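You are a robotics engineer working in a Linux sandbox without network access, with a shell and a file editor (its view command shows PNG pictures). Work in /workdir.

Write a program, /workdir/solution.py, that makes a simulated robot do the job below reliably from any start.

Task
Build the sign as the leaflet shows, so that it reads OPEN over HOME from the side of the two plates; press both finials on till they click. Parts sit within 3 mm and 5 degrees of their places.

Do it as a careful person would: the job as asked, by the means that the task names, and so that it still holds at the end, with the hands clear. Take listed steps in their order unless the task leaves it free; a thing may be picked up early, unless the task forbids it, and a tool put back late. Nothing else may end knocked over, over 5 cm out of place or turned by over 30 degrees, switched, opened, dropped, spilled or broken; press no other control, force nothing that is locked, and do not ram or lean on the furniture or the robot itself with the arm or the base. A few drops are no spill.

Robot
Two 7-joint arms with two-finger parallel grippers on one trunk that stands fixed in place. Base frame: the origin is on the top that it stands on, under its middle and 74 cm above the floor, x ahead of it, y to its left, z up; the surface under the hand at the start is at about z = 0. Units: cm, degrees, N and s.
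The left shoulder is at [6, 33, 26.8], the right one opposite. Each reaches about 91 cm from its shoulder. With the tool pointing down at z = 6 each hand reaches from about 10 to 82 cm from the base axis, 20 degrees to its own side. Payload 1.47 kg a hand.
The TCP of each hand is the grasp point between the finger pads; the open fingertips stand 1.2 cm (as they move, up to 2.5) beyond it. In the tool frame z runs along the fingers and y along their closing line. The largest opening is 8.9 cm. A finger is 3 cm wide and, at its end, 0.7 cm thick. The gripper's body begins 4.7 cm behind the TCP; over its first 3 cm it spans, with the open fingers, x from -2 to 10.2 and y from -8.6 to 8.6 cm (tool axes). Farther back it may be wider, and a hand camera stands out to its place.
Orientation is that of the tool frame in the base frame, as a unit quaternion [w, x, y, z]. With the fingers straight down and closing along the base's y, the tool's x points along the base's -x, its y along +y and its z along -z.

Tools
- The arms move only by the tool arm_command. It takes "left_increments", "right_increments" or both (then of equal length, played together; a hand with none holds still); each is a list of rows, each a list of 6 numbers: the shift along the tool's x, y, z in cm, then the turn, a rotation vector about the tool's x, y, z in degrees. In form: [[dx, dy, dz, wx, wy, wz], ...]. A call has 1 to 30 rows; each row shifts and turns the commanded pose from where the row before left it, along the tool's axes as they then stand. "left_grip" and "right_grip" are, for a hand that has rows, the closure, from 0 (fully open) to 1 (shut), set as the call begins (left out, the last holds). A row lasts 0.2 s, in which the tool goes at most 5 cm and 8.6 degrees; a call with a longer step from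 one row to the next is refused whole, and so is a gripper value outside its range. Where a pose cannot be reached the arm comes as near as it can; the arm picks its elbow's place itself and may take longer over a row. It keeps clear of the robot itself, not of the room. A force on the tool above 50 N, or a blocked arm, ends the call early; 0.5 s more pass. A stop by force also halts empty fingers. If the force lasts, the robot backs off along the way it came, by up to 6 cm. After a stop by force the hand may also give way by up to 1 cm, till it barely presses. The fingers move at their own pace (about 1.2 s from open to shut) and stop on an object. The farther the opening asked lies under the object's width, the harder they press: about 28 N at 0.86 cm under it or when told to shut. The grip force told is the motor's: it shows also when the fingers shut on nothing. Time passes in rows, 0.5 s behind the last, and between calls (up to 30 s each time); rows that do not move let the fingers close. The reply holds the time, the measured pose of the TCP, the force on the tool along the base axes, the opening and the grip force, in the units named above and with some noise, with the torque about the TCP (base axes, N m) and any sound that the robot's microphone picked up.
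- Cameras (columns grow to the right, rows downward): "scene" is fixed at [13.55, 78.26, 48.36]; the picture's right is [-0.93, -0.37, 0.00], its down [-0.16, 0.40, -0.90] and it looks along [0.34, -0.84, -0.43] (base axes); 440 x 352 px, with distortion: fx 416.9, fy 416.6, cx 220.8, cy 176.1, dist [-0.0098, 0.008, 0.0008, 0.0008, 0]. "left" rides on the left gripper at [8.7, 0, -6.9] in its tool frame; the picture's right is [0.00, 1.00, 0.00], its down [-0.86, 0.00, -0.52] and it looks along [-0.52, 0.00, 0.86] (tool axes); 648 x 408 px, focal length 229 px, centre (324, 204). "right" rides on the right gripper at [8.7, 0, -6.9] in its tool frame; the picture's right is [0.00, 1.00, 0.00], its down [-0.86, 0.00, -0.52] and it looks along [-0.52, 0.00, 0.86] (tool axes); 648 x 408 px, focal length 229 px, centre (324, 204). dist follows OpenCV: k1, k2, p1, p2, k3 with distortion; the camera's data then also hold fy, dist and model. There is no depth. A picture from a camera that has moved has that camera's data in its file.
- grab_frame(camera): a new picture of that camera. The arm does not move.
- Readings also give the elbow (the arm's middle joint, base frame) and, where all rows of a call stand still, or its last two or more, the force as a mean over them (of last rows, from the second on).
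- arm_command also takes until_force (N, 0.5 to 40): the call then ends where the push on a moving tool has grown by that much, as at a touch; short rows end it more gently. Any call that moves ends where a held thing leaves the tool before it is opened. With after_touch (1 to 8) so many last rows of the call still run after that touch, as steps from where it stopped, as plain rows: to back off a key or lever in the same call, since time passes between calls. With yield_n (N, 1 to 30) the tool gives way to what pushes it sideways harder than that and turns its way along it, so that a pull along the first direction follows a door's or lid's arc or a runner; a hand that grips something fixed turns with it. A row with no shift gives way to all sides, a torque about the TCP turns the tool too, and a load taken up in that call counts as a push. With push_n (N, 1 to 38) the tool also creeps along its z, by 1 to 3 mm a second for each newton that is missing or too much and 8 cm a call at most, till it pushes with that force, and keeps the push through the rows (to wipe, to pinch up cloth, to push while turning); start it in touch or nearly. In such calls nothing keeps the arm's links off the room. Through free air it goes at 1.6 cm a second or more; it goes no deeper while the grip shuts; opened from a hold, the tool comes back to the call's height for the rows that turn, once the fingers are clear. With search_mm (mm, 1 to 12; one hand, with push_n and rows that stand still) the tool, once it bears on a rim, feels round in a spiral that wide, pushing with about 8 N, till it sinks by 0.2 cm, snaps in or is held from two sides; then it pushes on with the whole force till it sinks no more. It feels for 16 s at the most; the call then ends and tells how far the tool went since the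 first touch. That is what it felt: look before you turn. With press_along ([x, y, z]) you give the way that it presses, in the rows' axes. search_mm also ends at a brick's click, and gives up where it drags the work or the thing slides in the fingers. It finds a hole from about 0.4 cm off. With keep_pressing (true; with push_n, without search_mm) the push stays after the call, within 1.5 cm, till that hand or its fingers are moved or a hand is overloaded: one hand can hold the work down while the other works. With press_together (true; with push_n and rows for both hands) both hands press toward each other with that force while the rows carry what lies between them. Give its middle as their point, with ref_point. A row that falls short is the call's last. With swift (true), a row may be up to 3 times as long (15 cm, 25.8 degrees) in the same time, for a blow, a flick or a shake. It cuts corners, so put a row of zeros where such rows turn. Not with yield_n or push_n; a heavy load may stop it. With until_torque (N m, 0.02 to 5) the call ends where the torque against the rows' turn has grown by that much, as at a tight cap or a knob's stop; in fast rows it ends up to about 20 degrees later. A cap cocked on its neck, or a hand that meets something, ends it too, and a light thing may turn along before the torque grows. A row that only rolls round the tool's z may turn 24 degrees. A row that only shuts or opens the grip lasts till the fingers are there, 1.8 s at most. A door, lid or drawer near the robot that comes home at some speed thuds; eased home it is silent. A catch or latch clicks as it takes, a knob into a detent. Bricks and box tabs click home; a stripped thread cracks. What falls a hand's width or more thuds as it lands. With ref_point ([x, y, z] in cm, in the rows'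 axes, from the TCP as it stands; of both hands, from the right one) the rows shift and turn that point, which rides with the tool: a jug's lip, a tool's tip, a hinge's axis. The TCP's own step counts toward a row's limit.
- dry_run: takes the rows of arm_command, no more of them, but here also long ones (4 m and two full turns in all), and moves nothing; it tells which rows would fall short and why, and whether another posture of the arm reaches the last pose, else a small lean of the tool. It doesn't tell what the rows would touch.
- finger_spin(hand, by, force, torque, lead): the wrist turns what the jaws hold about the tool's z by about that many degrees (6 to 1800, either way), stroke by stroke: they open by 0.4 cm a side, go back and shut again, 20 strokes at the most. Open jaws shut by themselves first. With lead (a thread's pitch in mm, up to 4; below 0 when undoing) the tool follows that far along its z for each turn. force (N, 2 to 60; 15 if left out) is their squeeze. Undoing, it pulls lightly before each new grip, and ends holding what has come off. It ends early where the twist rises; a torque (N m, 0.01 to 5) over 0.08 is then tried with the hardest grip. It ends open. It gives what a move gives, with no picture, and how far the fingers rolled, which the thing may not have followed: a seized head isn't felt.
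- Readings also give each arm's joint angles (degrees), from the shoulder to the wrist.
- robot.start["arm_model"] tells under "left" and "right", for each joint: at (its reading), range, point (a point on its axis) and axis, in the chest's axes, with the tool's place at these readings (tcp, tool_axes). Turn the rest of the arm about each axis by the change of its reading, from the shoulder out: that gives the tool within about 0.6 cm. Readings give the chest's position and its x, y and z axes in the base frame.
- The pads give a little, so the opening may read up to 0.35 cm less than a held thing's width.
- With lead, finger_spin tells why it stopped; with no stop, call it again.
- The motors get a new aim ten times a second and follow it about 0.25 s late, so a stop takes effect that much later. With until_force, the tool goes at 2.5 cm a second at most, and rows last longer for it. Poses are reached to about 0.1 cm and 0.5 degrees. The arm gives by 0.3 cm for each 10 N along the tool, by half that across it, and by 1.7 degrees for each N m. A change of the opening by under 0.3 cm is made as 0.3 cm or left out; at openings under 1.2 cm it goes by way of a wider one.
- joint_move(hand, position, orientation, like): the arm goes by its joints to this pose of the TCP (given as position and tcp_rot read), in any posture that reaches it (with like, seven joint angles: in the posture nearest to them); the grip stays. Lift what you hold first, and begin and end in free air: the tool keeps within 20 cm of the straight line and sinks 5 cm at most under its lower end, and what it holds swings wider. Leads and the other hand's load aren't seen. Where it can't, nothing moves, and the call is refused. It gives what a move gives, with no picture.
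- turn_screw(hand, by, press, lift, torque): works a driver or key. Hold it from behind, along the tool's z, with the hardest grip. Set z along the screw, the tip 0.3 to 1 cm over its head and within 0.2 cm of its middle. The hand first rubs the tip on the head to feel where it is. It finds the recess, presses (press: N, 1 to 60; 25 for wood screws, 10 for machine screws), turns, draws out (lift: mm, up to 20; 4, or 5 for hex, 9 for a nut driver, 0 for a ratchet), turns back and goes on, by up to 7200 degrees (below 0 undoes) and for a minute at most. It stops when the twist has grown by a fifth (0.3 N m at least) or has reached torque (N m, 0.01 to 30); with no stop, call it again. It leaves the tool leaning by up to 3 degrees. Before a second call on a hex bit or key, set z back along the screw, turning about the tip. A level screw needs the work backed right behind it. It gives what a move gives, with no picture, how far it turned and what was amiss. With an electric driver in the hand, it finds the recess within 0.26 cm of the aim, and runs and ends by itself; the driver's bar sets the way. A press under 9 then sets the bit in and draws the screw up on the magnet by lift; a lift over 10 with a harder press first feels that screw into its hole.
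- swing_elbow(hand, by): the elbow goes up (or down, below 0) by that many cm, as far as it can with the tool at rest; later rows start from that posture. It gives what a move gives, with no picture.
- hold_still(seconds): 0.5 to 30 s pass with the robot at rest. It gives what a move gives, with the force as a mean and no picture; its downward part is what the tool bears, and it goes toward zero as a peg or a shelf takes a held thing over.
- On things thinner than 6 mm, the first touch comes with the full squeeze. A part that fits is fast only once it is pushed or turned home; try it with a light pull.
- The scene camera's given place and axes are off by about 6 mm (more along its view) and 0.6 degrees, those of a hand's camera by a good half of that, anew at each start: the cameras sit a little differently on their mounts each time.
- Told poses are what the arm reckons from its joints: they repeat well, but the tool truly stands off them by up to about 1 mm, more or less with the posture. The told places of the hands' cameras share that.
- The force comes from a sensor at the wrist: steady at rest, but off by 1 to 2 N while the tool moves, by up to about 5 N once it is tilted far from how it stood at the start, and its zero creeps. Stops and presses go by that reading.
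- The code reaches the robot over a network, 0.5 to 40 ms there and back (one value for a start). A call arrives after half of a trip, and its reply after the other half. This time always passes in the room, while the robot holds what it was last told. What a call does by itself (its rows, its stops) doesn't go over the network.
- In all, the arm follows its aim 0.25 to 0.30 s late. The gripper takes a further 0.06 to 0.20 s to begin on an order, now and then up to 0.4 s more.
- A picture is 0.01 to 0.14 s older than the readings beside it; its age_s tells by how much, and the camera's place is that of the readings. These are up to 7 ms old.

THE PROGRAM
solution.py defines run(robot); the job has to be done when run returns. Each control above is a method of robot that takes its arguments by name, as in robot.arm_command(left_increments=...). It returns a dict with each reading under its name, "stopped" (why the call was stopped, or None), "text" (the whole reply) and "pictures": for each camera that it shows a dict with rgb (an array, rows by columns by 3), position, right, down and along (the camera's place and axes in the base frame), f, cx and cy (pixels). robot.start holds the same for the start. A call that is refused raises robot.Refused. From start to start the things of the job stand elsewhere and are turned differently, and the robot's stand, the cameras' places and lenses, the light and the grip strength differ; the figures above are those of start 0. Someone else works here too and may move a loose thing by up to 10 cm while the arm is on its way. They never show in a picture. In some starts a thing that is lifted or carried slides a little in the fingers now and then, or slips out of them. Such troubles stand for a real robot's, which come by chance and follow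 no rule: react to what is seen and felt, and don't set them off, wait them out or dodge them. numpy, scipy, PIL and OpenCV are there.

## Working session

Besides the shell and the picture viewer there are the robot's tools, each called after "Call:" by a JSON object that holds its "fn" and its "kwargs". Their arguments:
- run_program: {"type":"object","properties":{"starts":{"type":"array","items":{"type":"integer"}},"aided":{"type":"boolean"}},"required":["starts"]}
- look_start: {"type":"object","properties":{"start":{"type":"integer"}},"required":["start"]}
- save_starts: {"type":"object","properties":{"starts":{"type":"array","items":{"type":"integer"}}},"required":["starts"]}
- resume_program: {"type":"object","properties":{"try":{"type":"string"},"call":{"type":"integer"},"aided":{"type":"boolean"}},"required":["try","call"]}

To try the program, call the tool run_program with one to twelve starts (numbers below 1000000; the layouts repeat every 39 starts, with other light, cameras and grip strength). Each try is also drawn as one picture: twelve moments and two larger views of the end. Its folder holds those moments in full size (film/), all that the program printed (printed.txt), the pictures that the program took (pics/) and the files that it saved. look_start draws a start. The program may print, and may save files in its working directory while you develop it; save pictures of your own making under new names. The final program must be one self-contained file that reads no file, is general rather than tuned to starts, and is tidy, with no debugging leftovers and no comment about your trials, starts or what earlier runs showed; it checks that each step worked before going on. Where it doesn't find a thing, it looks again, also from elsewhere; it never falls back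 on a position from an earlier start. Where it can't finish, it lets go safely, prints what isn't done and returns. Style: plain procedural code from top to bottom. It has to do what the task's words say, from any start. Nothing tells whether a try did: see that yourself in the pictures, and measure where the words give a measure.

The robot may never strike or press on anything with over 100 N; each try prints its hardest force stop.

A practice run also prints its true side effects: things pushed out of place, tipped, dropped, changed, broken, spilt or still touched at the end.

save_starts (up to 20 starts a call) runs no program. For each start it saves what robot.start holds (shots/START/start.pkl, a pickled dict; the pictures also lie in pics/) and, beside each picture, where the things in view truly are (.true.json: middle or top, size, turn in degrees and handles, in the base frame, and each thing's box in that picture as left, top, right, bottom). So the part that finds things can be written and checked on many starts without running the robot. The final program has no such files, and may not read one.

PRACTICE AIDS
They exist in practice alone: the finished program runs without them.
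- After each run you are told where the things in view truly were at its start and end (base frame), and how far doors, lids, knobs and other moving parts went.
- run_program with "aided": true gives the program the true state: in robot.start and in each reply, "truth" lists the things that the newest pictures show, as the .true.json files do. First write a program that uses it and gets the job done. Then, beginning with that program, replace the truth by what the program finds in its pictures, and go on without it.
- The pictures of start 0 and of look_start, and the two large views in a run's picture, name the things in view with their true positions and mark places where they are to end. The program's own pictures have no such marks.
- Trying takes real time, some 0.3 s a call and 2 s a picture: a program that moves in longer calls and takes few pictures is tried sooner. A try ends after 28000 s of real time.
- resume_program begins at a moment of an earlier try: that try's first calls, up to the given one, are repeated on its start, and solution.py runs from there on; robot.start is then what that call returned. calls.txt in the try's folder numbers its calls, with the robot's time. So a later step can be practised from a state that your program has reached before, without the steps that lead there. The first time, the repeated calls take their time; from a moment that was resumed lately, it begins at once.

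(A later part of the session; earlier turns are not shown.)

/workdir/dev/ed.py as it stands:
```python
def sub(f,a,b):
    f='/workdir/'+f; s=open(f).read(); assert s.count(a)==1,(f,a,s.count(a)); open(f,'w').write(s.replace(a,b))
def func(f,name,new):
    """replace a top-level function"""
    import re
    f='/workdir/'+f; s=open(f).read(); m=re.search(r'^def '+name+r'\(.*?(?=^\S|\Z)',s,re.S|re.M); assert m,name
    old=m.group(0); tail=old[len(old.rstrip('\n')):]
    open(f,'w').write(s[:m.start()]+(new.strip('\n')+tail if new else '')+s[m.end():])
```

```bash
cd /workdir && cat dev/e3.py
```

```text
from ed import *
func('src/f_move.py','legs','''
def straight(hand, a, b):
    """Whether the tool goes fairly straight along a line in joint space."""
    path = chain(hand, np.linspace(a, b, 11))[2][:, :3, 3]
    chord = np.linspace(path[0], path[-1], 11)
    return length(path - chord).max() < 14 and path[:, 2].min() > min(path[0, 2], path[-1, 2]) - 3.5


def joint_move(hand, q):
    """Asks for a move to a posture; tells whether the robot took it on."""
    pose = chain(hand, q)[2][0]
    x, y, z, w = Rotation.from_matrix(pose[:3, :3]).as_quat().tolist()
    try:
        call("joint_move", hand=hand, position=pose[:3, 3].tolist(), orientation=[w, x, y, z], like=q.tolist())
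    except state["robot"].Refused:
        return False
    state["aimed"][hand] = pose
    return True
''')
func('src/f_move.py','follow','''
def follow(hand, q):
    """Goes to a posture along the straight line in joint space, in legs as long as the robot takes.
    Tells whether it arrived, or gives None if a move was stopped."""
    for _ in range(7):
        start = joints(hand)
        for share in (1, 0.7, 0.5, 0.35, 0.2, 0.1):
            leg = start + share * (q - start)
            if straight(hand, start, leg) and joint_move(hand, leg):
                break
        else:
            return False
        if state["reading"]["stopped"]:
            return None
        if length(np.diff(chain(hand, [leg, joints(hand)])[0], axis=0)).max() > 6:
            return False
        if share == 1:
            return True
    return False
''')
sub('src/f_move.py','''        try:
            for stone in stones:
                if not follow(hand, stone):
                    return False
            return True
        except state["robot"].Refused:
            refused.append(stone)
''','''        for stone in stones:
            arrived = abs(stone - joints(hand)).max() < 0.5 or follow(hand, stone)
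            if not arrived:
                break
        if arrived is not False:
            return bool(arrived)
        refused.append(stone)
''')
sub('src/e_arm.py','+ np.clip(1 - abs(q[:, 5]) / 20, 0, 1) +','+ np.clip(1 - q[:, 5] / 20, 0, 1.5) +')
sub('src/g_plan.py','''    return poses[clear], widths[clear], costs[clear]''','''    costs += 0.5 * np.maximum(7 - distances((poses @ MOUNT)[:, :3, 3], part_obstacles(kind, pose)), 0)
    return poses[clear], widths[clear], costs[clear]''')
sub('src/g_plan.py','''    poses, widths, costs = (np.array([entry[i] for entry in found]) for i in range(3))
    poses, body = poses.reshape(-1, 4, 4), hand_points(FULL_GAP)[0]
''','''    if not found:
        return np.zeros((0, 4, 4)), np.zeros(0), np.zeros(0)
    poses, widths, costs = map(np.array, zip(*found))
    body = hand_points(FULL_GAP)[0]
''')
sub('src/i_job.py','glide(hand, moved(tool(hand), -0.7 * UP), 0.1, until_force=22)','glide(hand, moved(tool(hand), -UP), 0.1, until_force=25)')
func('src/i_job.py','aim','''
def base_in_sight(base, closely=True):
    """Takes a new picture: notes how the part is held, and gives the pose of its base or None."""
    load = state["load"]
    view = look(load["hand"])
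    if not holding():
        return None
    see_held(view, closely)
    return see_base(base, view, part_obstacles(load["kind"], view["tool"] @ load["pose"]))
''')
func('src/i_job.py','feel_in','''
def feel_in(step, entry):
    """Lowers the held part into its seat; tells whether it got there, or None if the seat doesn't show."""
    load, depth = state["load"], step["depth"]
    hand = load["hand"]
    for height in (1.3, 0.4, 0.12):
        shown = base_in_sight(step["base"], height > 1)
        if shown is None:
            return None
        goal = shown @ entry @ inv(load["pose"])
        glide(hand, moved(goal, (depth + height) * UP), 0.5)
    glide(hand, moved(goal, -0.4 * UP), 0.2, until_force=5)
    if holding() and above(hand, goal) > step["leeway"]:
        play(hand, [[0.0] * 6] * 2, push_n=8, search_mm=3, press_along=(-tool(hand)[2, :3]).tolist())
    return holding() and above(hand, goal) < step["leeway"] * (2.5 if load["slid"] else 1)


def try_tips(hand, goals, rise):
    """Lowers the tool to each of these poses in turn, from rise above it, till nothing stops it on
    the way; gives the index of that one, or None. Sliding would only drag the loose posts along."""
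    for index, goal in enumerate(goals):
        glide(hand, moved(goal, rise * UP), 0.5)
        glide(hand, goal, 0.2, until_force=2.5)
        if not holding():
            return None
        if above(hand, goal) < 0.25:
            return index
        glide(hand, moved(tool(hand), 0.5 * UP), 0.5)
    return None


def feel_onto_pins(step, entry):
    """Lowers the held rail onto the posts, one end first. It hides them, so they are seen from both
    sides beforehand. Tells whether it got there, or None if the posts don't show."""
    load, plinth = state["load"], step["base"]
    hand, start, sights = load["hand"], tool(load["hand"]), []
    for side in (1, -1):
        aside = moved(start, side * 7 * plinth["pose"][:3, 1])
        if hand_room(aside[None], gap_of(hand), obstacles_for(hand))[0] > 1 and glide(hand, aside, 2.0):
            sights.append(base_in_sight(plinth))
    sights = [pose for pose in sights if pose is not None]
    if not (glide(hand, start, 2.0) and sights):
        return None
    see_held(look(hand))
    seat = halfway(sights[0], sights[-1]) @ entry
    first, grip = shift(POST_X[0], 0, 0), inv(first) @ inv(load["pose"])
    shifts = [(0, 0)] + arc(0, 0, 0.2, 0.2)[::4] + arc(0, 0, 0.38, 0.38)[::2]
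    ends = [seat @ first @ shift(x, y, step["depth"] - 0.7) for x, y in shifts]
    index = try_tips(hand, [end @ turn(y=-2.4) @ grip for end in ends], 1.1)
    if index is None:
        return False
    ends = [ends[index] @ turn(z=0.35 * k) for k in (0, 1, -1, 2, -2, 3, -3)]
    index = try_tips(hand, [end @ grip for end in ends], 1.1)
    if index is None:
        return False
    goal = moved(ends[index] @ grip, (0.7 - step["depth"]) * UP)
    glide(hand, moved(goal, -0.4 * UP), 0.2, until_force=8)
    return holding() and above(hand, goal) < 2 * step["leeway"]
''')
```

```bash
cd /workdir && cat src/c_vision.py src/d_find.py
```

```text
# ---------------------------------------------------------------- pictures

MOUNT = shift(8.663, 0, -6.855) @ turn(y=-31.13) @ turn(z=90)


def camera_of(view):
    return view["told"] @ state["camera_error"][view["hand"]]


def project(view, points):
    """Pixel places and depths of points."""
    camera = camera_of(view)
    p = (points - camera[:3, 3]) @ camera[:3, :3]
    return p[..., :2] / np.maximum(p[..., 2:], 0.1) * view["f"] + view["centre"], p[..., 2]


def sample(image, pixels, mode=cv2.INTER_LINEAR):
    flat = pixels.reshape(-1, 2)
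    padded = np.zeros((len(flat) // 256 + 1, 256, 2), np.float32)
    padded.reshape(-1, 2)[:len(flat)] = flat
    values = cv2.remap(image, padded, None, mode).reshape(-1, *image.shape[2:])
    return values[:len(flat)].reshape(pixels.shape[:-1] + image.shape[2:])


def make_view(hand, picture, gap):
    """A picture with its camera, its edge maps and a mask of what the gripper leaves free."""
    told = np.eye(4)
    told[:3, :3] = Rotation.from_matrix(np.c_[picture["right"], picture["down"], picture["along"]]).as_matrix()
    told[:3, 3] = picture["position"]
    view = {"hand": hand, "told": told, "tool": told @ inv(MOUNT), "gap": gap, "f": picture["f"],
            "centre": np.array([picture["cx"], picture["cy"]]) - 0.5, "rgb": picture["rgb"]}
    view["smooth"] = cv2.GaussianBlur(np.float32(picture["rgb"]), (0, 0), 0.7)
    view["linear"] = cv2.GaussianBlur(np.float32(picture["rgb"] / 128) ** 2.2, (0, 0), 0.7)
    mask_gripper(view)
    return view


def mask_gripper(view):
    view["free"] = free_mask(view)
    view["fine"] = grain_map(view["smooth"]) * view["free"][..., None]
    view["coarse"] = cv2.GaussianBlur(view["fine"], (0, 0), 1.5)


def grain_map(image):
    """Per pixel a vector as long as the edge there is clear, at twice the angle of its gradient."""
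    light = cv2.blur(image.mean(2), (5, 5))[..., None] + 25
    gx, gy = (cv2.Sobel(image, -1, *order, scale=1 / 8) / light for order in ((1, 0), (0, 1)))
    double = np.dstack([(gx * gx - gy * gy).sum(2), (2 * gx * gy).sum(2)])
    power = length(double)[..., None]
    return double / (power + max(0.03 ** 2, 4 * np.median(power[::3, ::3])))


def grain_across(along):
    """The grain that edges with these directions in the picture have."""
    dx, dy = along[..., 0], along[..., 1]
    return np.stack([dy * dy - dx * dx, -2 * dx * dy], -1)


def free_mask(view):
    mask = np.ones(view["rgb"].shape[:2], np.uint8)
    for points in gripper_hulls(view["gap"]):
        pixels, _ = project(view, apply(view["tool"], points))
        cv2.fillConvexPoly(mask, cv2.convexHull(np.int32(np.round(pixels))), 0)
    mask[[0, -1]] = mask[:, [0, -1]] = 0
    return cv2.erode(mask, np.ones((7, 7), np.uint8))


def in_sight(view, pixels, depth):
    return (sample(view["free"], pixels, cv2.INTER_NEAREST) > 0) & (depth > 3)


# ---------------------------------------------------------------- the gripper's shape

# Straight edges of an open finger's outline, in tool axes.
FINGER_EDGES = np.array([[(1.52, 5.13, 1.03), (1.52, 4.64, 1.03)], [(1.52, 5.2, 0.85), (1.51, 5.22, -0.49)],
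                         [(0.72, 5.9, -0.12), (0.71, 5.92, -2.36)], [(1.12, 4.43, 1.01), (-1.03, 4.45, 1.05)],
                         [(-1.4, 4.43, 0.78), (-1.43, 4.44, -2.41)], [(0.61, 6.7, -3.46), (0.6, 7.44, -4.18)]])


def fingertip(gap):
    """How far the fingertips stand beyond the TCP at this opening."""
    return np.interp(gap, (0, 1.8, 3.6, 5.3, 7, 8.9), (2.45, 2.5, 2.43, 2.23, 1.85, 1.22))


def corners(xs, ys, zs):
    return np.array([(x, y, z) for x in xs for y in ys for z in zs], float)


def gripper_hulls(gap):
    """Convex pieces of the fingers, their links and the body, in tool axes."""
    g, tip = gap / 2, fingertip(gap)
    hulls = [np.r_[corners((-2.2, 2.2), (-5.2, 5.2), (-4.7,)), corners((-3, 3), (-5.3, 5.3), (-9,))]]
    for side in (1, -1):
        pad = np.r_[corners((-1.55, 1.55), (g, g + 0.7), (tip,)),
                    corners((-1.55, 1.55), (g, g + 1.4), (tip - 1, tip - 4))]
        link = np.r_[corners((-1.5, 1.5), (g + 0.3, g + 1.5), (tip - 3.7, tip - 5.3)),
                     corners((-1.5, 1.5), (1.2,), (-4.7,))]
        knuckle = np.r_[corners((-0.7, 0.7), (g + 1.4,), (tip - 4, tip - 5.5)),
                        corners((-0.7, 0.7), (g + 4.95,), (tip - 6.6, tip - 7.4)),
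                        corners((-0.7, 0.7), (4.5,), (-7.5,))]
        hulls += [piece * (1, side, 1) for piece in (pad, link, knuckle)]
    return hulls


# ---------------------------------------------------------------- fitting models to edges

def find_edges(view, points, directions, reach, masked=True):
    """For model edge points: the distance to the picture's edge, how that changes as the
    point moves, and a weight. Points that aren't in sight are left out."""
    pixels, depth = project(view, points)
    along = project(view, points + 0.02 * directions)[0] - pixels
    seen = length(along) * depth > 0.004 * view["f"]
    if masked:
        seen &= in_sight(view, pixels, depth)
    points, pixels, along = points[seen], pixels[seen], unit(along[seen])
    if not len(points):
        return points, np.zeros(0), points, np.zeros(0)
    normal = along[:, ::-1] * (1, -1)
    offsets = np.arange(-reach - 1, reach + 1.01, 0.5)
    line = pixels[:, None] + offsets[:, None] * normal[:, None]
    profile = sum(sample(view["linear"], line + k * along[:, None]) for k in (-1, 0, 1)) / 3
    slope = length(profile[:, 2:] - profile[:, :-2]) / (profile.mean((1, 2))[:, None] + 0.1)
    middle, before, after, offsets = slope[:, 1:-1], slope[:, :-2], slope[:, 2:], offsets[2:-2]
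    strength = middle / (middle + 0.08) * ((middle >= before) & (middle > after))
    best = np.arange(len(points)), (strength * np.exp(-(offsets / reach) ** 2)).argmax(1)
    bend = np.minimum(before[best] - 2 * middle[best] + after[best], -1e-9)
    distance = offsets[best[1]] + np.clip(0.25 * (before[best] - after[best]) / bend, -0.25, 0.25)
    rate = np.stack([((project(view, points + 0.01 * axis)[0] - pixels) * normal).sum(1) * 100
                     for axis in np.eye(3)], 1)
    return points, distance, rate, strength[best] ** 2


def hidden(points, eye, obstacles):
    covered = np.zeros(len(points), bool)
    for pose, half, radius in obstacles:
        start = apply(inv(pose), eye)
        sides = np.array([-1, 1])[:, None, None] * (half + radius + 0.1)
        shares = (sides - start) / (apply(inv(pose), points) - start + 1e-9)
        enters, leaves = shares.min(0).max(1), shares.max(0).min(1)
        covered |= (enters < np.minimum(leaves, 1)) & (leaves > 0)
    return covered


def seen_outline(view, kind, pose, cover=()):
    """A part's outline in base axes, without what the obstacles in cover hide."""
    eye = camera_of(view)[:3, 3]
    points, directions = outline(kind, apply(inv(pose), eye))
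    points = apply(pose, points)
    seen = ~hidden(points, eye, cover)
    return points[seen], directions[seen] @ pose[:3, :3].T


def model_edges(view, kind, pose, reach, cover=()):
    return find_edges(view, *seen_outline(view, kind, pose, cover), reach)


def finger_outline():
    return np.concatenate([edge(a * (1, side, 1), b * (1, side, 1), UP, UP, 0.25)
                           for a, b in FINGER_EDGES for side in (1, -1)])


def finger_edges(view, reach):
    rows = finger_outline()
    return find_edges(view, apply(view["tool"], rows[:, 0]), rows[:, 1] @ view["tool"][:3, :3].T, reach, False)


def rates_for(frame, points, rate):
    """How the pixel distances change with a shift and a turn about the frame's own axes."""
    rate = rate @ frame[:3, :3]
    return np.c_[rate, np.radians(np.cross(apply(inv(frame), points), rate))]


def solve(rates, distance, weight, reach, spread, so_far):
    """One robust least-squares step; spread tells how far each unknown may go from its start."""
    prior = 1 / np.maximum(spread, 1e-4) ** 2
    step = np.zeros(len(prior))
    for scale in (reach / 2, reach / 4):
        w = weight / (1 + ((distance - rates @ step) / max(scale, 0.5)) ** 2)
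        step = np.linalg.solve(rates.T * w @ rates + np.diag(prior), rates.T @ (w * distance) - prior * so_far)
    return step


def fit_together(models, views, spread, frame, reaches):
    """The motion that lays models (kind, pose, cover) on the edges of the views. It shifts and
    turns about the axes of frame by about as much as spread says."""
    total = np.zeros(6)
    for reach in reaches:
        motion = frame @ twist(total) @ inv(frame)
        found = [model_edges(view, kind, motion @ pose, reach, cover) for view in views for kind, pose, cover in models]
        points, distance, rate, weight = (np.concatenate(column) for column in zip(*found))
        total += solve(rates_for(moved(frame, frame[:3, :3] @ total[:3]), points, rate),
                       distance, weight, reach, spread, total)
    return frame @ twist(total) @ inv(frame)


def refine(kind, pose, views, spread, frame=None, reaches=(4, 3, 2, 2, 1.5), cover=()):
    """Moves one model onto the edges of the views; without a frame, about level axes."""
    frame = shift(*pose[:3, 3]) if frame is None else frame
    return fit_together([(kind, pose, cover)], views, spread, frame, reaches) @ pose


# ---------------------------------------------------------------- finding parts

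CELL = 0.5
GROUND = np.stack(np.meshgrid(np.arange(-12, 80, CELL), np.arange(-100, 75, CELL), indexing="ij"), -1)
LEAST_MATCH = {"white": 0.33, "wood": 0.45, "red": 0.42, "green": 0.42, "blue": 0.42}
ON_TABLE = np.array([1.5, 1.5, 0, 0, 0, 6])


def colour_map(view, colour):
    """How much each pixel looks like a part of this colour. White parts show by their edges."""
    if colour not in view:
        view[colour] = likeness(view, colour)
    return view[colour]


def likeness(view, colour):
    tone = np.log(view["smooth"] + 4)
    red, green, blue = (tone - np.median(tone[::4, ::4], (0, 1))).transpose(2, 0, 1)
    redness, blueness = red - green, blue - green
    purple = redness + 0.5 * blueness
    if colour == "white":
        neutral = np.clip((0.25 - np.hypot(purple * 2, blueness)) * 12, 0, 1)
        return cv2.GaussianBlur(length(view["fine"]) * cv2.erode(neutral, np.ones((3, 3))), (0, 0), 2) * 2
    margin = {"red": purple - 0.2, "green": -purple - 0.17,
              "blue": np.minimum(blueness - 0.15 * green - 0.25, 0.2 - abs(purple)),
              "wood": np.minimum(-blueness - 0.16, 0.2 - abs(purple))}[colour]
    return np.clip(0.5 + margin * 10, 0, 1)


def behind_leaflet(view, points):
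    if state["leaflet"] is None:
        return np.zeros(points.shape[:-1], bool)
    face = inv(state["leaflet"] @ turn(x=-LEAFLET_LEAN))
    eye, points = apply(face, view["told"][:3, 3]), apply(face, points)
    crossing = eye + (points - eye) * (eye[1] / (eye[1] - np.maximum(points[..., 1:2], 0.1)))
    return (points[..., 1] > 0) & (abs(crossing[..., 0]) < 21.5) & (crossing[..., 2] < LEAFLET_FACE + 1)


def votes(views, colour, height):
    """A plan of the table that tells where the views agree on a colour at this height."""
    cells = np.dstack([GROUND, np.full(GROUND.shape[:2], height)])
    total, weights = 0.0, 0.2 / 40 ** 2
    for view in views:
        pixels, depth = project(view, cells)
        weight = (in_sight(view, pixels, depth) & ~behind_leaflet(view, cells)) / length(cells - view["told"][:3, 3]) ** 2
        total, weights = total + weight * sample(colour_map(view, colour), pixels), weights + weight
    return np.float32(total / weights)


def resting(kind, rotation):
    """The pose of a part that lies like this with its middle over the origin."""
    hull = corners(*((-side / 2, side / 2) for side in SIZE[kind][:2]), (0, SIZE[kind][2]))
    points = apply(rotation, hull)
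    low = (apply(rotation, BALL)[2] - BALL_RADIUS) if kind == "finial" else points[:, 2].min()
    return shift(*-points.mean(0)[:2], -low) @ rotation


def usual_rest(kind):
    return resting(kind, turn(y={"post": 90, "finial": 85}.get(kind, 0)))


def likely_spots(plan, kind, rest, count):
    """Places and headings at which the part's footprint stands out in a plan of votes."""
    extent = np.ptp(apply(rest, part_points(kind)), axis=0)[:2]
    half = int(length(extent) / 2 / CELL) + 6
    x, y = np.mgrid[-half:half + 1, -half:half + 1] * CELL
    yaws = np.arange(0, 180, 3 if extent.max() > 20 else 10)
    fits = []
    for c, s in zip(np.cos(np.radians(yaws)), np.sin(np.radians(yaws))):
        beyond = np.maximum(abs(c * x + s * y) - extent[0] / 2, abs(c * y - s * x) - extent[1] / 2)
        core, ring = beyond < 0.1, (beyond > 1) & (beyond < 2.5)
        fits.append(cv2.filter2D(plan, -1, core / core.sum() - 0.8 * ring / ring.sum()))
    best, which, spots = np.max(fits, 0), np.argmax(fits, 0), []
    while len(spots) < count and best.max() > 0.12:
        i = np.unravel_index(best.argmax(), best.shape)
        spots.append(shift(*GROUND[i]) @ turn(z=yaws[which[i]]))
        best[length(GROUND - GROUND[i]) < max(2.6, extent.max() / 3)] = 0
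    return spots


def nearest_views(views, point, count):
    """The closest views that show a point."""
    showing = [view for view in views
               if in_sight(view, *project(view, point[None]))[0] and not behind_leaflet(view, point) and distances(
                   np.linspace(view["told"][:3, 3], point, 20), robot_obstacles()).min() > 0]
    return sorted(showing, key=lambda view: length(view["told"][:3, 3] - point))[:count]


def agreement(view, kind, pose, layer, slides=np.zeros((1, 2)), cover=(), axes=np.eye(3)[:2], crosswise=False):
    """How many pixels of the model's outline lie on edges that run the same way, for each slide of
    the model along the axes; and how many are in sight. crosswise counts only level edges."""
    points, directions = seen_outline(view, kind, pose, cover)
    pixels, depth = project(view, points)
    along = project(view, points + 0.4 * directions)[0] - pixels
    weight = length(along) * in_sight(view, pixels, depth) * (unit(along)[:, 0] ** 2 if crosswise else 1)
    rates = np.stack([project(view, points + axis)[0] - project(view, points - axis)[0]
                      for axis in axes / 2]).reshape(len(axes), -1)
    grain = sample(view[layer], pixels + (slides @ rates).reshape(len(slides), -1, 2))
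    wanted = grain_across(unit(along)) * weight[:, None]
    return grain.reshape(len(slides), -1) @ wanted.ravel(), weight.sum()


def match(kind, pose, views, cover=()):
    """The evidence for a part at this pose, and the share of its outline that is borne out."""
    found, sought = np.sum([np.hstack(agreement(view, kind, pose, "fine", cover=cover)) for view in views], 0)
    return found - 0.3 * sought, found / (sought + 20)


def search(kind, spot, rest, views, span, step):
    """The best poses of a part near a spot, one each way round, after a coarse search."""
    steps = np.arange(-span, span + 0.1, step)
    slides = np.stack(np.meshgrid(steps, steps), -1).reshape(-1, 2)
    size = np.ptp(apply(rest, part_points(kind))[:, :2], axis=0).max()
    yaws = np.arange(0, 180, 12) if size < 8 else np.arange(-3, 4) * 55 / size
    one_sided = SYMMETRY.get(kind) != 2 or rest[2, 2] < 0.9
    if one_sided:
        yaws = np.r_[yaws, yaws + 180]
    tried = []
    for yaw in yaws:
        pose = spot @ turn(z=yaw) @ rest
        found, sought = map(sum, zip(*(agreement(view, kind, pose, "coarse", slides) for view in views)))
        tried.append((found.max() - 0.15 * sought, yaw, moved(pose, (*slides[found.argmax()], 0))))
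    tried.sort(key=lambda entry: -entry[0])
    rivals = [entry for entry in tried if one_sided and abs((entry[1] - tried[0][1]) % 360 - 180) < 60]
    poses = [refine(kind, entry[2], views, ON_TABLE, middle_of(kind, entry[2])) for entry in tried[:1] + rivals[:1]]
    return sorted(({"kind": kind, "pose": pose, "match": match(kind, pose, views)} for pose in poses),
                  key=lambda find: -find["match"][0])


def middle_of(kind, pose):
    return shift(*apply(pose, (0, 0, SIZE[kind][2] / 2)))


def camera_shift(views):
    """The shift of a camera on its mount that best lays the open fingers' outline on its pictures."""
    grain = cv2.GaussianBlur(grain_map(np.mean([view["smooth"] for view in views], 0)), (0, 0), 1.5)
    shifts = np.mgrid[-0.9:0.91:0.1, -0.9:0.91:0.1, -1.6:1.61:0.2].reshape(3, -1).T
    rows = finger_outline()
    ends = [apply(inv(MOUNT), rows[:, 0] + k * rows[:, 1]) - shifts[:, None] for k in (0, 0.1)]
    pixels, ahead = (p[..., :2] / p[..., 2:] * views[0]["f"] + views[0]["centre"] for p in ends)
    return shifts[(sample(grain, pixels) * grain_across(unit(ahead - pixels))).sum((1, 2)).argmax()]


def calibrate(views, plinth):
    """Fits the cameras' places on their mounts to the open fingers and to the plinth."""
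    spread, total = np.r_[np.tile((0.3, 0.3, 0.6, 0.4, 0.4, 0.4), 2), ON_TABLE], np.zeros(18)
    for i, hand in enumerate(HANDS):
        total[6 * i:6 * i + 3] = camera_shift([view for view in views if view["hand"] == hand])
    for reach in np.repeat((8, 5, 3, 2, 1.5), 3):
        state["camera_error"] = {"left": twist(total[:6]), "right": twist(total[6:12])}
        rows, frame = [], shift(*plinth["pose"][:3, 3])
        for view in views:
            found = finger_edges(view, min(reach, 3)), model_edges(view, "plinth", plinth["pose"], reach)
            for on_plinth, (points, distance, rate, weight) in enumerate(found):
                rates = np.zeros((len(points), 3, 6))
                rates[:, HANDS.index(view["hand"])] = -rates_for(camera_of(view), points, rate)
                rates[:, 2] = on_plinth * rates_for(frame, points, rate)
                rows.append((rates.reshape(-1, 18), distance, weight))
        total[12:] = 0
        total += solve(*(np.concatenate(column) for column in zip(*rows)), reach, spread, total)
        plinth["pose"] = frame @ twist(total[12:]) @ inv(frame) @ plinth["pose"]
    for view in views:
        mask_gripper(view)


def find_leaflet(views, plinth):
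    """The leaflet stands somewhere behind the plinth and faces the robot."""
    steps = np.arange(-1.6, 1.7, 0.4)
    slides, tried = np.stack(np.meshgrid(steps, steps), -1).reshape(-1, 2), []
    views = nearest_views(views, plinth[:3, 3] + (16, 0, 3), 5)
    for x in np.arange(10, 35, 3.5):
        for y in np.arange(-14, 15, 3.5):
            for yaw in np.arange(-96, -83, 2):
                pose = shift(*plinth[:2, 3] + (x, y)) @ turn(z=yaw)
                found = sum(agreement(view, "leaflet", pose, "coarse", slides)[0] for view in views)
                tried.append((np.max(found), moved(pose, (*slides[np.argmax(found)], 0))))
    pose = refine("leaflet", max(tried, key=lambda entry: entry[0])[1], views, ON_TABLE, reaches=(8, 6, 4, 3, 2))
    return pose, match("leaflet", pose, views)[1]


def tint(kind, pose, views):
    """How much of the part's colour the views show along its middle."""
    if COLOUR[kind] == "white":
        return 1.0
    width, _, height = SIZE[kind]
    share = np.linspace(-1, 1, 9)[:, None]
    points = apply(pose, {"post": 4.7 * UP + share * 4 * UP, "finial": BALL + share * 0.8 * UP}.get(
        kind, 0.9 * height * UP + share * (0.45 * width, 0, 0)))
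    shown = np.concatenate([sample(colour_map(view, COLOUR[kind]), pixels)[in_sight(view, pixels, depth)]
                            for view in views for pixels, depth in [project(view, points)]])
    return shown.sum() / (len(shown) + 1)


def fits_near(kinds, spot, rest, views):
    """The best fits of each of these like-sized kinds near a spot."""
    views = nearest_views(views, spot[:3, 3] + 2 * UP, 5)
    if not views:
        return []
    first = search(kinds[0], spot, rest, views[:4], 3.0, 0.5)[0]
    if first["match"][1] < 0.6 * LEAST_MATCH[COLOUR[kinds[0]]]:
        return []
    finds = [find for kind in kinds for find in search(kind, first["pose"] @ inv(rest), rest, views, 1.8, 0.36)]
    return [find for find in finds if find["match"][1] > LEAST_MATCH[COLOUR[find["kind"]]]
            and tint(find["kind"], find["pose"], views) > 0.4]


def overlap(a, b):
    points = apply(a["pose"], part_points(a["kind"]))
    return distances(points, part_obstacles(b["kind"], b["pose"])).min() < -0.4


def locate(parts, views, rests):
    """Looks on the free table for parts that are alike in colour and size, and sets their poses."""
    kinds = sorted({part["kind"] for part in parts})
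    white = kinds[0] in GLYPHS
    others = [part for part in state["parts"] if part["pose"] is not None]
    taken = robot_obstacles() + room_obstacles()[:2] + [
        box for part in others for box in part_obstacles(part["kind"], part["pose"])]
    plan = votes(views, COLOUR[kinds[0]], 1.8 if white else 1.3)
    plan[distances(np.dstack([GROUND, np.ones(plan.shape)]), taken) < (1.2 if white else 0.2)] = 0
    plan[(GROUND[..., 0] < -3) | (abs(GROUND[..., 1] - state["leaflet"][1, 3] - 2) > 50)] = 0
    kept = []
    for rest in rests:
        for spot in likely_spots(plan, kinds[0], rest, 30 if white else len(parts) + 2):
            sure = [finds[0] for finds in kept if finds[0]["match"][1] > 0.48]
            if white and len(rests) == 1 and (len(sure) >= len(parts) or any(
                    length(spot[:3, 3] - find["pose"][:3, 3]) < 3.2 for find in sure)):
                continue
            finds = [find for find in fits_near(kinds, spot, rest, views)
                     if not any(overlap(find, part) for part in others)]
            if finds:
                kept = best_apart(kept + [sorted(finds, key=lambda find: -find["match"][0])])
    assign(parts, kept[:len(parts)])


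def best_apart(spots):
    """Of lists of rival fits, the best ones that don't overlap, best first."""
    kept = []
    for finds in sorted(spots, key=lambda finds: -finds[0]["match"][1]):
        if not any(overlap(finds[0], rival[0]) for rival in kept):
            kept.append(finds)
    return kept


def assign(parts, spots):
    """Shares out spots among parts so that the evidence is greatest; notes how sure each one is."""
    best = [[next((find for find in finds if find["kind"] == part["kind"]), None) for finds in spots] for part in parts]
    evidence = np.array([[find["match"][0] if find else -1e6 for find in row] for row in best])
    for i, j in zip(*linear_sum_assignment(-evidence.reshape(len(parts), -1))):
        if best[i][j]:
            rivals = [find["match"][0] for find in spots[j] if find is not best[i][j]]
            parts[i]["pose"] = best[i][j]["pose"]
            parts[i]["sure"] = best[i][j]["match"][1] > LEAST_MATCH[COLOUR[parts[i]["kind"]]] + 0.11 and evidence[i, j] - max(rivals, default=-1e6) > 60
            parts[i]["dbg"] = best[i][j]["match"][1], evidence[i, j] - max(rivals, default=-999)
```

```bash
cd /workdir && cat src/e_arm.py src/f_move.py
```

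```text
# ---------------------------------------------------------------- arm kinematics

def other(hand):
    return HANDS[1 - HANDS.index(hand)]


def joints(hand):
    return np.array(state["reading"][hand + "_joint angles"], float)


def tool(hand):
    w, x, y, z = state["reading"][hand + "_tcp_rot"]
    T = shift(*state["reading"][hand + "_position"])
    T[:3, :3] = Rotation.from_quat([x, y, z, w]).as_matrix()
    return moved(T, state["bias"][hand])


def gap_of(hand):
    return state["reading"][hand + "_finger_gap"]


def chain(hand, q):
    """Joint points, joint axes and tool poses for rows of joint angles."""
    model = state["arm_model"][hand]
    angles = np.radians(np.atleast_2d(q) - model["at"])
    R, t = np.tile(np.eye(3), (len(angles), 1, 1)), np.tile(state["chest"], (len(angles), 1))
    points, axes = [], []
    for angle, axis, point in zip(angles.T, unit(np.array(model["axis"])), np.array(model["point"])):
        points.append(R @ point + t)
        axes.append(R @ axis)
        K = np.cross(np.eye(3), axis)
        R = R @ (np.eye(3) + np.sin(angle)[:, None, None] * K + (1 - np.cos(angle))[:, None, None] * (K @ K))
        t = points[-1] - R @ point
    T = np.tile(np.eye(4), (len(angles), 1, 1))
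    T[:, :3, :3], T[:, :3, 3] = R @ np.array(model["tool_axes"]).T, R @ model["tcp"] + t
    return np.stack(points, 1), np.stack(axes, 1), T


def converge(hand, goals, q, free=(1, 1, 1, 1, 1, 1, 1), rounds=14):
    """Damped least squares from q to the goal poses; gives the angles and which arrived."""
    q = np.array(np.atleast_2d(q), float)
    for _ in range(rounds):
        points, axes, T = chain(hand, q)
        miss = goals[..., :3, :3] @ T[:, :3, :3].transpose(0, 2, 1)
        spin = np.stack([miss[:, 2, 1] - miss[:, 1, 2], miss[:, 0, 2] - miss[:, 2, 0],
                         miss[:, 1, 0] - miss[:, 0, 1]], 1) / 2
        angle = np.arctan2(length(spin), (np.trace(miss, axis1=1, axis2=2) - 1) / 2)
        error = np.c_[(goals[..., :3, 3] - T[:, :3, 3]) / 30, unit(spin) * angle[:, None]]
        J = np.concatenate([np.cross(axes, T[:, None, :3, 3] - points) / 30, axes], 2) * np.array(free)[:, None]
        step = (J @ np.linalg.solve(J.transpose(0, 2, 1) @ J + 2e-3 * np.eye(6), error[..., None]))[..., 0]
        q += np.degrees(step * np.minimum(1, 0.5 / (abs(step).max(1, keepdims=True) + 1e-9)))
    return q, length(error) < 2e-3


def awkwardness(hand, q):
    """A cost of postures: low with the elbow up and the joints far from their ends."""
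    low, high = np.array(state["arm_model"][hand]["range"]).T
    room = np.minimum(q - low, high - q)
    cost = (abs(q[:, 2]) / 60 + abs(q[:, 4]) / 200 + np.clip(1 - room / 22, 0, 1).sum(1) * 2
            + np.clip(1 - abs(q[:, 5]) / 20, 0, 1) + np.clip(-q[:, 1] - 60, 0, 99) / 15)
    return np.where((room > (8, 8, 8, 5, 8, 8, 9)).all(1), cost, np.inf)


def postures(hand, goals):
    """For each goal pose, several postures that reach it and their costs (inf where none does)."""
    offset = goals[:, :3, 3] - state["chest"] - state["arm_model"][hand]["point"][0]
    base = heading(offset.T) * state["arm_model"][hand]["axis"][0][2]
    seeds = np.array([(-swivel, -10, swivel, 125, wrist, 60, 0) for swivel in (0, -30, 30)
                      for wrist in (0, -75, 75)], float)
    q = np.tile(seeds, (len(goals), 1))
    q[:, 0] += np.repeat(base, len(seeds))
    goals = np.repeat(goals, len(seeds), 0)
    q, arrived = converge(hand, goals, q, (1, 1, 0, 1, 1, 1, 1), 26)
    q[:, 6] = (q[:, 6] + 180) % 360 - 180
    cost = np.where(arrived, awkwardness(hand, q), np.inf)
    return q.reshape(-1, len(seeds), 7), cost.reshape(-1, len(seeds))


# ---------------------------------------------------------------- clearance
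# An obstacle is a box with rounded edges: (pose of its middle, half sizes, radius).

def block(frame, xs, ys, zs, radius=0.0):
    low, high = np.array([xs, ys, zs], float).T
    return frame @ shift(*(low + high) / 2), (high - low) / 2, radius


TABLE = block(np.eye(4), (-100, 200), (-200, 200), (-50, 0))


def distances(points, obstacles):
    """From each point to the nearest obstacle."""
    nearest = np.full(points.shape[:-1], 30.0)
    flat = points.reshape(-1, 3)
    low, high = flat.min(0), flat.max(0)
    for pose, half, radius in obstacles:
        centre, extent = pose[:3, 3], abs(pose[:3, :3]) @ half + radius + 12
        if (centre + extent > low).all() and (centre - extent < high).all():
            d = abs((flat - centre) @ pose[:3, :3]) - half
            beyond = np.maximum(d, 0)
            d = np.sqrt(np.einsum("ij,ij->i", beyond, beyond)) + np.minimum(np.maximum(np.maximum(
                d[:, 0], d[:, 1]), d[:, 2]), 0)
            nearest = np.minimum(nearest, d.reshape(nearest.shape) - radius)
    return nearest


def fill(hulls, spacing):
    """Points that span convex pieces."""
    points = list(hulls)
    for hull in hulls:
        a, b = (hull[i] for i in np.triu_indices(len(hull), 1))
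        steps = np.linspace(0, 1, int(length(a - b).max() / spacing) + 2)[:, None, None]
        points.append((a + steps * (b - a)).reshape(-1, 3))
    points = np.concatenate(points)
    return points[np.unique(np.round(points / spacing * 1.2), axis=0, return_index=True)[1]]


@lru_cache(None)
def hand_points(gap):
    """Points of the whole hand in tool axes, and the room that each should keep."""
    body, *fingers = gripper_hulls(gap)
    near = np.r_[np.concatenate(fingers), fill(fingers, 0.9)]
    far = [body, np.r_[corners((-3, 3), (-5, 5), (-9,)), corners((-3.5, 3.5), (-4, 4), (-15,))],
           corners((-5.6, -3), (-1.8, 1.8), (-8.1, -11.9)), corners((7.3, 10.4), (-1.4, 1.4), (-6.5, -9.7)),
           np.array([(3.5, 0, -12.5), (8, 0, -9.5)])]
    far = np.r_[np.concatenate(far), fill(far, 1.8)]
    points = np.r_[near, far]
    return points, np.interp(-points[:, 2], (2, 5, 7), (0.0, 0.1, 0.5))


def arm_balls(hand, q):
    """Middles and radii of balls that cover the arm from the shoulder to the flange."""
    points, axes, T = chain(hand, q)
    shoulder, upper, elbow, wrist, flange = (points[:, j] for j in (0, 2, 3, 4, 6))
    side, back = axes[:, 1], -T[:, :3, 2]
    balls = [(shoulder, 5.5), (shoulder + 6.5 * side, 5.5), (0.7 * shoulder + 0.3 * upper + 6 * side, 5.5),
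             (0.5 * shoulder + 0.5 * upper + 2 * side, 5.5), (0.25 * shoulder + 0.75 * upper, 5.5), (elbow, 9)]
    balls += [(elbow + k * (wrist - elbow), radius) for k, radius in ((0.3, 7.5), (0.55, 6), (0.8, 6), (1, 6))]
    balls += [(flange + k * back, 4.3) for k in (10, 6, 2)]
    return np.stack([middle for middle, _ in balls], 1), np.array([radius for _, radius in balls])


def robot_obstacles():
    """The camera mast between the arms, and the arms' columns."""
    origin = np.eye(4)
    found = [block(origin, (-1.5, 1.5), (-1.5, 1.5), (0, 5.5), 3), block(origin, (-11, 8.5), (-2.8, 2.8), (8, 12)),
             block(shift(z=10) @ turn(y=-12), (-2, 2), (-1.8, 1.8), (0, 70))]
    for hand in HANDS:
        foot = shift(*state["arm_model"][hand]["point"][0][:2])
        found += [block(foot, (0, 0), (0, 0), (0, 24), 4.7), block(foot, (-4.6, 4.6), (-4.6, 4.6), (0, 0), 1.2),
                  block(foot, (-8.5, -4), (-2.5, 2.5), (2, 6))]
    return found


def idle_obstacles(hand, q):
    middles, radii = arm_balls(hand, q)
    T = chain(hand, q)[2][0]
    return ([(shift(*middle), np.zeros(3), radius) for middle, radius in zip(middles[0], radii)]
            + [block(T, (-5.6, 10.4), (-8.6, 8.6), (-15, 2.5))])


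def reserved_for(hand, alone=False):
    """The wide berth that the robot gives to the hand's own column and to the other arm."""
    column = block(shift(*state["arm_model"][hand]["point"][0][:2]), (0, 0), (0, 0), (12, 24), 9.0)
    idle = idle_obstacles(other(hand), PARK if alone else joints(other(hand)))
    return [column] + [(pose, half, radius + (9 if i < 2 else 4)) for i, (pose, half, radius) in enumerate(idle)]


def room_obstacles():
    """The leaflet, the wall behind it, and the space left to other people's things on both sides."""
    leaflet, (right, left) = state["leaflet"], state["sides"]
    if leaflet is None:
        return [block(np.eye(4), (20, 150), (-150, 150), (0, 26))]
    square = shift(*leaflet[:2, 3])
    return [block(leaflet @ turn(x=-LEAFLET_LEAN), (-21.3, 21.3), (-0.3, 12), (-8, LEAFLET_FACE)),
            block(square, (21, 60), (-150, 150), (0, 150)),
            block(square, (-40, 21), (-150, right), (0, 17)), block(square, (-12, 21), (-150, -64), (0, 36)),
            block(square, (-29, 21), (left, 150), (0, 7.5)), block(square, (-32, 21), (70, 150), (0, 30)),
            block(square, (0, 21), (51, 150), (0, 38))]


def part_obstacles(kind, pose):
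    width, depth, height = SIZE[kind]
    if kind == "finial":
        return [block(pose, (0, 0), (0, 0), (1.0, BALL[2]), BALL_RADIUS + 0.1)]
    if kind in GLYPHS:
        return [block(pose, (-2.2, 2.2), (-0.9, 0.9), (0, FOOT)), block(pose, (-2.1, 2.1), (-0.7, 0.7), (0, height))]
    return [block(pose, (-width / 2, width / 2), (-depth / 2, depth / 2), (0, height))]


def obstacles_for(hand, but=None, alone=False):
    """All that this hand has to keep clear of, save the table and the part but."""
    found = room_obstacles() + robot_obstacles()
    found += idle_obstacles(other(hand), PARK if alone else joints(other(hand)))
    for part in state["parts"]:
        if part is not but and part["pose"] is not None:
            found += part_obstacles(part["kind"], part["pose"])
    return found


@lru_cache(None)
def part_points(kind):
    width, depth, height = SIZE[kind]
    return fill([corners((-width / 2, width / 2), (-depth / 2, depth / 2), (0, height))], 1.2)


def placed(poses, points):
    return points @ poses[:, :3, :3].transpose(0, 2, 1) + poses[:, None, :3, 3]


def hand_room(poses, gap, obstacles):
    points, margins = hand_points(round(gap, 1))
    return (distances(placed(poses, points), obstacles) - margins).min(1)


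def arm_room(hand, q, gap, obstacles):
    """The least room of the arm's links to the obstacles, and of the hand to its own upper arm."""
    middles, radii = arm_balls(hand, q)
    room = (distances(middles[:, 4:], obstacles) - radii[4:]).min(1)
    points = placed(chain(hand, q)[2], hand_points(round(gap, 1))[0][::5])
    points = np.concatenate([points, middles[:, 9:]], 1)
    own = length(points[:, :, None] - middles[:, None, :4]) - radii[:4]
    own[:, -4:] -= radii[9:, None]
    return np.minimum(room, own.min((1, 2)))



def berth(hand, q, gap, reserved):
    """How far postures keep out of the reserved space."""
    middles, radii = arm_balls(hand, q)
    return np.minimum(hand_room(chain(hand, q)[2], gap, reserved),
                      (distances(middles[:, 6:], reserved[1:]) - radii[6:]).min(1))


def doubt(hand, q, gap):
    """A cost of postures that the robot may refuse, or near those that it didn't get to."""
    cost = 1.5 * np.clip(1 - berth(hand, q, gap, reserved_for(hand, alone=True)), 0, None)
    for which, posture in state["missed"]:
        cost += 20 * (which == hand) * (abs(q - posture).max(1) < 12)
    return cost

# ---------------------------------------------------------------- moving

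PARK = np.array([-50.0, -35, 0, 120, 0, 95, -40])
FULL_GAP = 8.88


def call(control, **arguments):
    state["reading"] = getattr(state["robot"], control)(**arguments)
    state["clicks"] += any(sound in str(state["reading"].get("heard")) for sound in ("snap", "click"))
    return state["reading"]


def closure(gap):
    return float(np.interp(gap, (0, 1.81, 3.59, 5.27, FULL_GAP), (1, 0.8, 0.6, 0.4, 0)))


def rows_between(start, end, step, swing=8.0):
    """Rows that lead the tool along the straight line from one pose to another."""
    way, spin = end[:3, 3] - start[:3, 3], rotvec(inv(start) @ end)
    n = max(1, int(np.ceil(max(length(way) / step, length(spin) / swing))))
    return [[*map(float, (start @ turn(*spin * i / n))[:3, :3].T @ way / n), *map(float, spin / n)]
            for i in range(n)]


def play(hand, rows, gap=None, **options):
    """Plays rows; tells whether they all ran."""
    if gap is not None:
        options[hand + "_grip"] = closure(gap)
    for i in range(0, len(rows), 30):
        if call("arm_command", **{hand + "_increments": rows[i:i + 30]}, **options)["stopped"]:
            return False
    return True


def near(a, b, distance, angle):
    return length(a[:3, 3] - b[:3, 3]) < distance and length(rotvec(inv(a) @ b)) < angle


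def glide(hand, goal, step=3.0, gap=None, **options):
    """Moves the tool straight to a pose; tells whether it got there. Rows count from the pose
    that was last commanded, where that is known."""
    aimed = moved(state["aimed"][hand], state["bias"][hand])
    ran = play(hand, rows_between(aimed if near(aimed, tool(hand), 0.15, 0.7) else tool(hand), goal, step), gap, **options)
    state["aimed"][hand] = moved(goal if ran else tool(hand), -state["bias"][hand])
    return ran and near(tool(hand), goal, 0.5, 2.5)


def set_gap(hand, gap):
    if abs(gap_of(hand) - gap) > 0.2:
        play(hand, [[0.0] * 6], gap)


def room_at(hand, q, obstacles):
    """The room, up to 3 cm, that the arm and its load have in these postures."""
    poses, gap, load = chain(hand, q)[2], gap_of(hand), state["load"]
    room = np.minimum(arm_room(hand, q, gap, obstacles), 3.0)
    close = distances(placed(poses, hand_points(round(gap, 1))[0][::12]), obstacles).min(1) < 7
    if close.any():
        room[close] = np.minimum(room[close], hand_room(poses[close], gap, obstacles))
    if load and load["hand"] == hand:
        room = np.minimum(room, distances(placed(poses @ load["pose"], part_points(load["kind"])), obstacles).min(1))
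    return room


def risk(hand, a, b, obstacles):
    """A cost of the straight line in joint space between two postures: inf where something is in the way."""
    count = int(abs(b - a)[:6].max() / 1.8 + abs(b - a)[6] / 8) + 4
    shares = np.sin(np.linspace(0, np.pi / 2, count)) ** 2
    q, gone = a + np.outer(shares, b - a), shares * abs(b - a)[:6].max()
    room = room_at(hand, q, obstacles)
    if room.min() < min(0.3, room[0] - 0.05, room[-1] - 0.05):
        return np.inf
    spare = berth(hand, q[np.r_[0:count:3, -1]], gap_of(hand), reserved_for(hand))
    wanted = np.minimum(np.minimum(room[0] + gone / 10, room[-1] + (gone[-1] - gone) / 10), 2.8)
    return 8 * max(0, (wanted - room).max() - 0.3) + 3 * max(0, min(0, spare[0], spare[-1]) - spare.min() - 0.5)


def stepping_stones(hand, ends, obstacles):
    """Free postures above and on the robot's side of two others, and some high up between them."""
    stones = []
    for q, pose in zip(ends, chain(hand, ends)[2]):
        inward = unit((state["arm_model"][hand]["point"][0] - pose[:3, 3]) * (1, 1, 0))
        shifts = [max(height - pose[2, 3], 5) * UP + way * inward for height in (22, 29, 37) for way in (0, 10, 20)]
        shifts += [3 * UP, 6 * UP, 10 * UP, 3 * UP + 10 * inward, 3 * UP - 7 * pose[:3, 2]]
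        found, arrived = converge(hand, np.array([moved(pose, by) for by in shifts]), np.tile(q, (len(shifts), 1)))
        stones += [*found[arrived], np.r_[q[0], PARK[1:6], q[6]], np.r_[q[0], -10, 0, 115, 0, 75, q[6]]]
    pairs = np.array(stones)[state["dice"].integers(len(stones), size=(2, 16))]
    stones = np.r_[stones, pairs.mean(0) + state["dice"].normal(size=(16, 7)) * (15, 15, 10, 20, 20, 25, 40)]
    return stones[np.isfinite(awkwardness(hand, stones)) & (room_at(hand, stones, obstacles) > 2)
                  & (berth(hand, stones, gap_of(hand), reserved_for(hand)) > -1)]


def route(hand, end, refused):
    """The best postures by which to go to another, or None: high up with an empty hand, low with a
    load. Ways are checked as they are needed."""
    obstacles, ends = obstacles_for(hand) + [TABLE], np.array([joints(hand), end])
    stones = np.r_[ends, stepping_stones(hand, ends, obstacles)]
    costs = (abs(stones[:, None] - stones) / (45, 45, 45, 45, 60, 60, 90)).max(2) + 0.3
    heights = chain(hand, stones)[2][:, 2, 3]
    dislike = np.maximum(heights - 14, 0) / 6 if state["load"] else np.maximum(30 - heights, 0) / 15
    costs *= 1 + np.maximum(dislike[:, None], dislike)
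    checked = np.zeros(costs.shape, bool)
    for posture in refused:
        costs[0, abs(stones - posture).max(1) < 12] = np.inf
    while True:
        total, before = shortest_path(np.where(checked | (checked.sum() < 150), costs, np.inf), indices=0,
                                      return_predecessors=True)
        if not np.isfinite(total[1]):
            return None
        path = [1]
        while path[0]:
            path.insert(0, before[path[0]])
        unchecked = [(a, b) for a, b in zip(path, path[1:]) if not checked[a, b]]
        if not unchecked:
            return stones[path[1:]]
        for a, b in unchecked:
            extra = risk(hand, stones[a], stones[b], obstacles)
            costs[a, b], checked[a, b] = costs[a, b] + extra, True
            if extra > 1:
                break


def legs(hand, a, b):
    """Cuts a line in joint space into legs along which the tool goes fairly straight."""
    path = chain(hand, np.linspace(a, b, 11))[2][:, :3, 3]
    chord = np.linspace(path[0], path[-1], 11)
    if length(path - chord).max() < 14 and path[:, 2].min() > min(path[0, 2], path[-1, 2]) - 3.5:
        return [b] if abs(b - a).max() > 0.5 else []
    return legs(hand, a, (a + b) / 2) + legs(hand, (a + b) / 2, b)


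def follow(hand, q):
    """Goes to a posture along the straight line in joint space; tells whether nothing stopped it."""
    for leg in legs(hand, joints(hand), q):
        state["aimed"][hand] = pose = chain(hand, leg)[2][0]
        x, y, z, w = Rotation.from_matrix(pose[:3, :3]).as_quat().tolist()
        if call("joint_move", hand=hand, position=pose[:3, 3].tolist(), orientation=[w, x, y, z],
                like=leg.tolist())["stopped"]:
            return False
    return True


def travel(hand, q):
    """Takes the arm to a posture through free air; tells whether it arrived."""
    if not state["load"] and room_at(hand, joints(hand)[None], obstacles_for(hand) + [TABLE])[0] < 0.5:
        withdraw(hand)
    refused = []
    while len(refused) < 4 and (stones := route(hand, q, refused)) is not None:
        try:
            for stone in stones:
                if not follow(hand, stone):
                    return False
            return True
        except state["robot"].Refused:
            refused.append(stone)
    state["missed"].append((hand, q))
    return False


def parked(hand):
    return abs(joints(hand) - PARK)[:6].max() < 10


def park(hand):
    return parked(hand) or travel(hand, np.r_[PARK[:6], joints(hand)[6]])


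def go_to(hand, q, gap):
    """Parks the other arm and takes this one to a posture, with its fingers at this opening."""
    if not park(other(hand)):
        return False
    set_gap(hand, gap)
    return travel(hand, q)


def withdraw(hand, distance=7.0):
    """Draws the hand out from among the parts by the freest straight way."""
    start, obstacles, choices = tool(hand), obstacles_for(hand) + [TABLE], []
    for share in np.linspace(0, 1, 5):
        out = unit(share * UP - (1 - share) * start[:3, 2]) * distance
        poses = np.array([moved(start, k * out) for k in (0.1, 0.2, 0.35, 0.5, 0.75, 1)])
        q, arrived = converge(hand, poses, np.tile(joints(hand), (len(poses), 1)))
        room = np.minimum(hand_room(poses, gap_of(hand), obstacles), arm_room(hand, q, gap_of(hand), obstacles))
        choices.append((min(room.min(), 0.3) * 10 + room[-1] - 5 * (~arrived).sum(), poses[-1]))
    return glide(hand, max(choices, key=lambda choice: choice[0])[1], 1.5)


def look(hand):
    view = make_view(hand, state["robot"].grab_frame(camera=hand)["pictures"][hand], gap_of(hand))
    state["bias"][hand] = state["bias"][hand] + view["tool"][:3, 3] - tool(hand)[:3, 3]
    return view


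def viewpoint(point, azimuth, height, lean, turns):
    """The hand and posture from which a camera best sees a point from about this side."""
    options = np.array([(a, b, c) for a in turns for b in (0, 15, 30) for c in (0, 7, 14)], float)
    goals = np.array([shift(*point) @ turn(z=azimuth + a) @ turn(y=-lean - b) @ shift(z=height + c) @ DOWN
                      for a, b, c in options])
    penalties = np.c_[abs((options[:, 0] + 90) % 180 - 90), options[:, 1:]] @ (1 / 40, 1 / 20, 1 / 7)
    best = None, None, np.inf
    for hand in HANDS:
        obstacles = obstacles_for(hand, alone=True)
        blocking = [box for box in obstacles if distances(point[None], [box])[0] > 0.2]
        blocked = hidden((goals @ MOUNT)[:, :3, 3], point, blocking)
        room = np.where(hand_room(goals, FULL_GAP, obstacles + [TABLE]) > 2, 0, np.inf)
        q, cost = postures(hand, goals)
        q, cost = q.reshape(-1, 7), (cost + (penalties + 3 * blocked + room)[:, None]).ravel()
        q, cost = q[np.argsort(cost)[:60]], np.sort(cost)[:60]
        cost += np.where(arm_room(hand, q, FULL_GAP, obstacles + [TABLE]) > 2, 0, np.inf)
        cost += doubt(hand, q, FULL_GAP) + 0.5 * ((hand == "left") != (point[1] > 0))
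        if cost.min() < best[2]:
            best = hand, q[cost.argmin()], cost.min()
    return best[:2]


def visit(viewpoints):
    """Takes a picture from each of the viewpoints that can be reached."""
    views = []
    for hand in sorted(HANDS, key=parked):
        stops = [q for which, q in viewpoints if which == hand]
        while stops:
            if go_to(hand, stops.pop(np.argmin([abs(q - joints(hand)).max() for q in stops])), FULL_GAP):
                views.append(look(hand))
    return views
```

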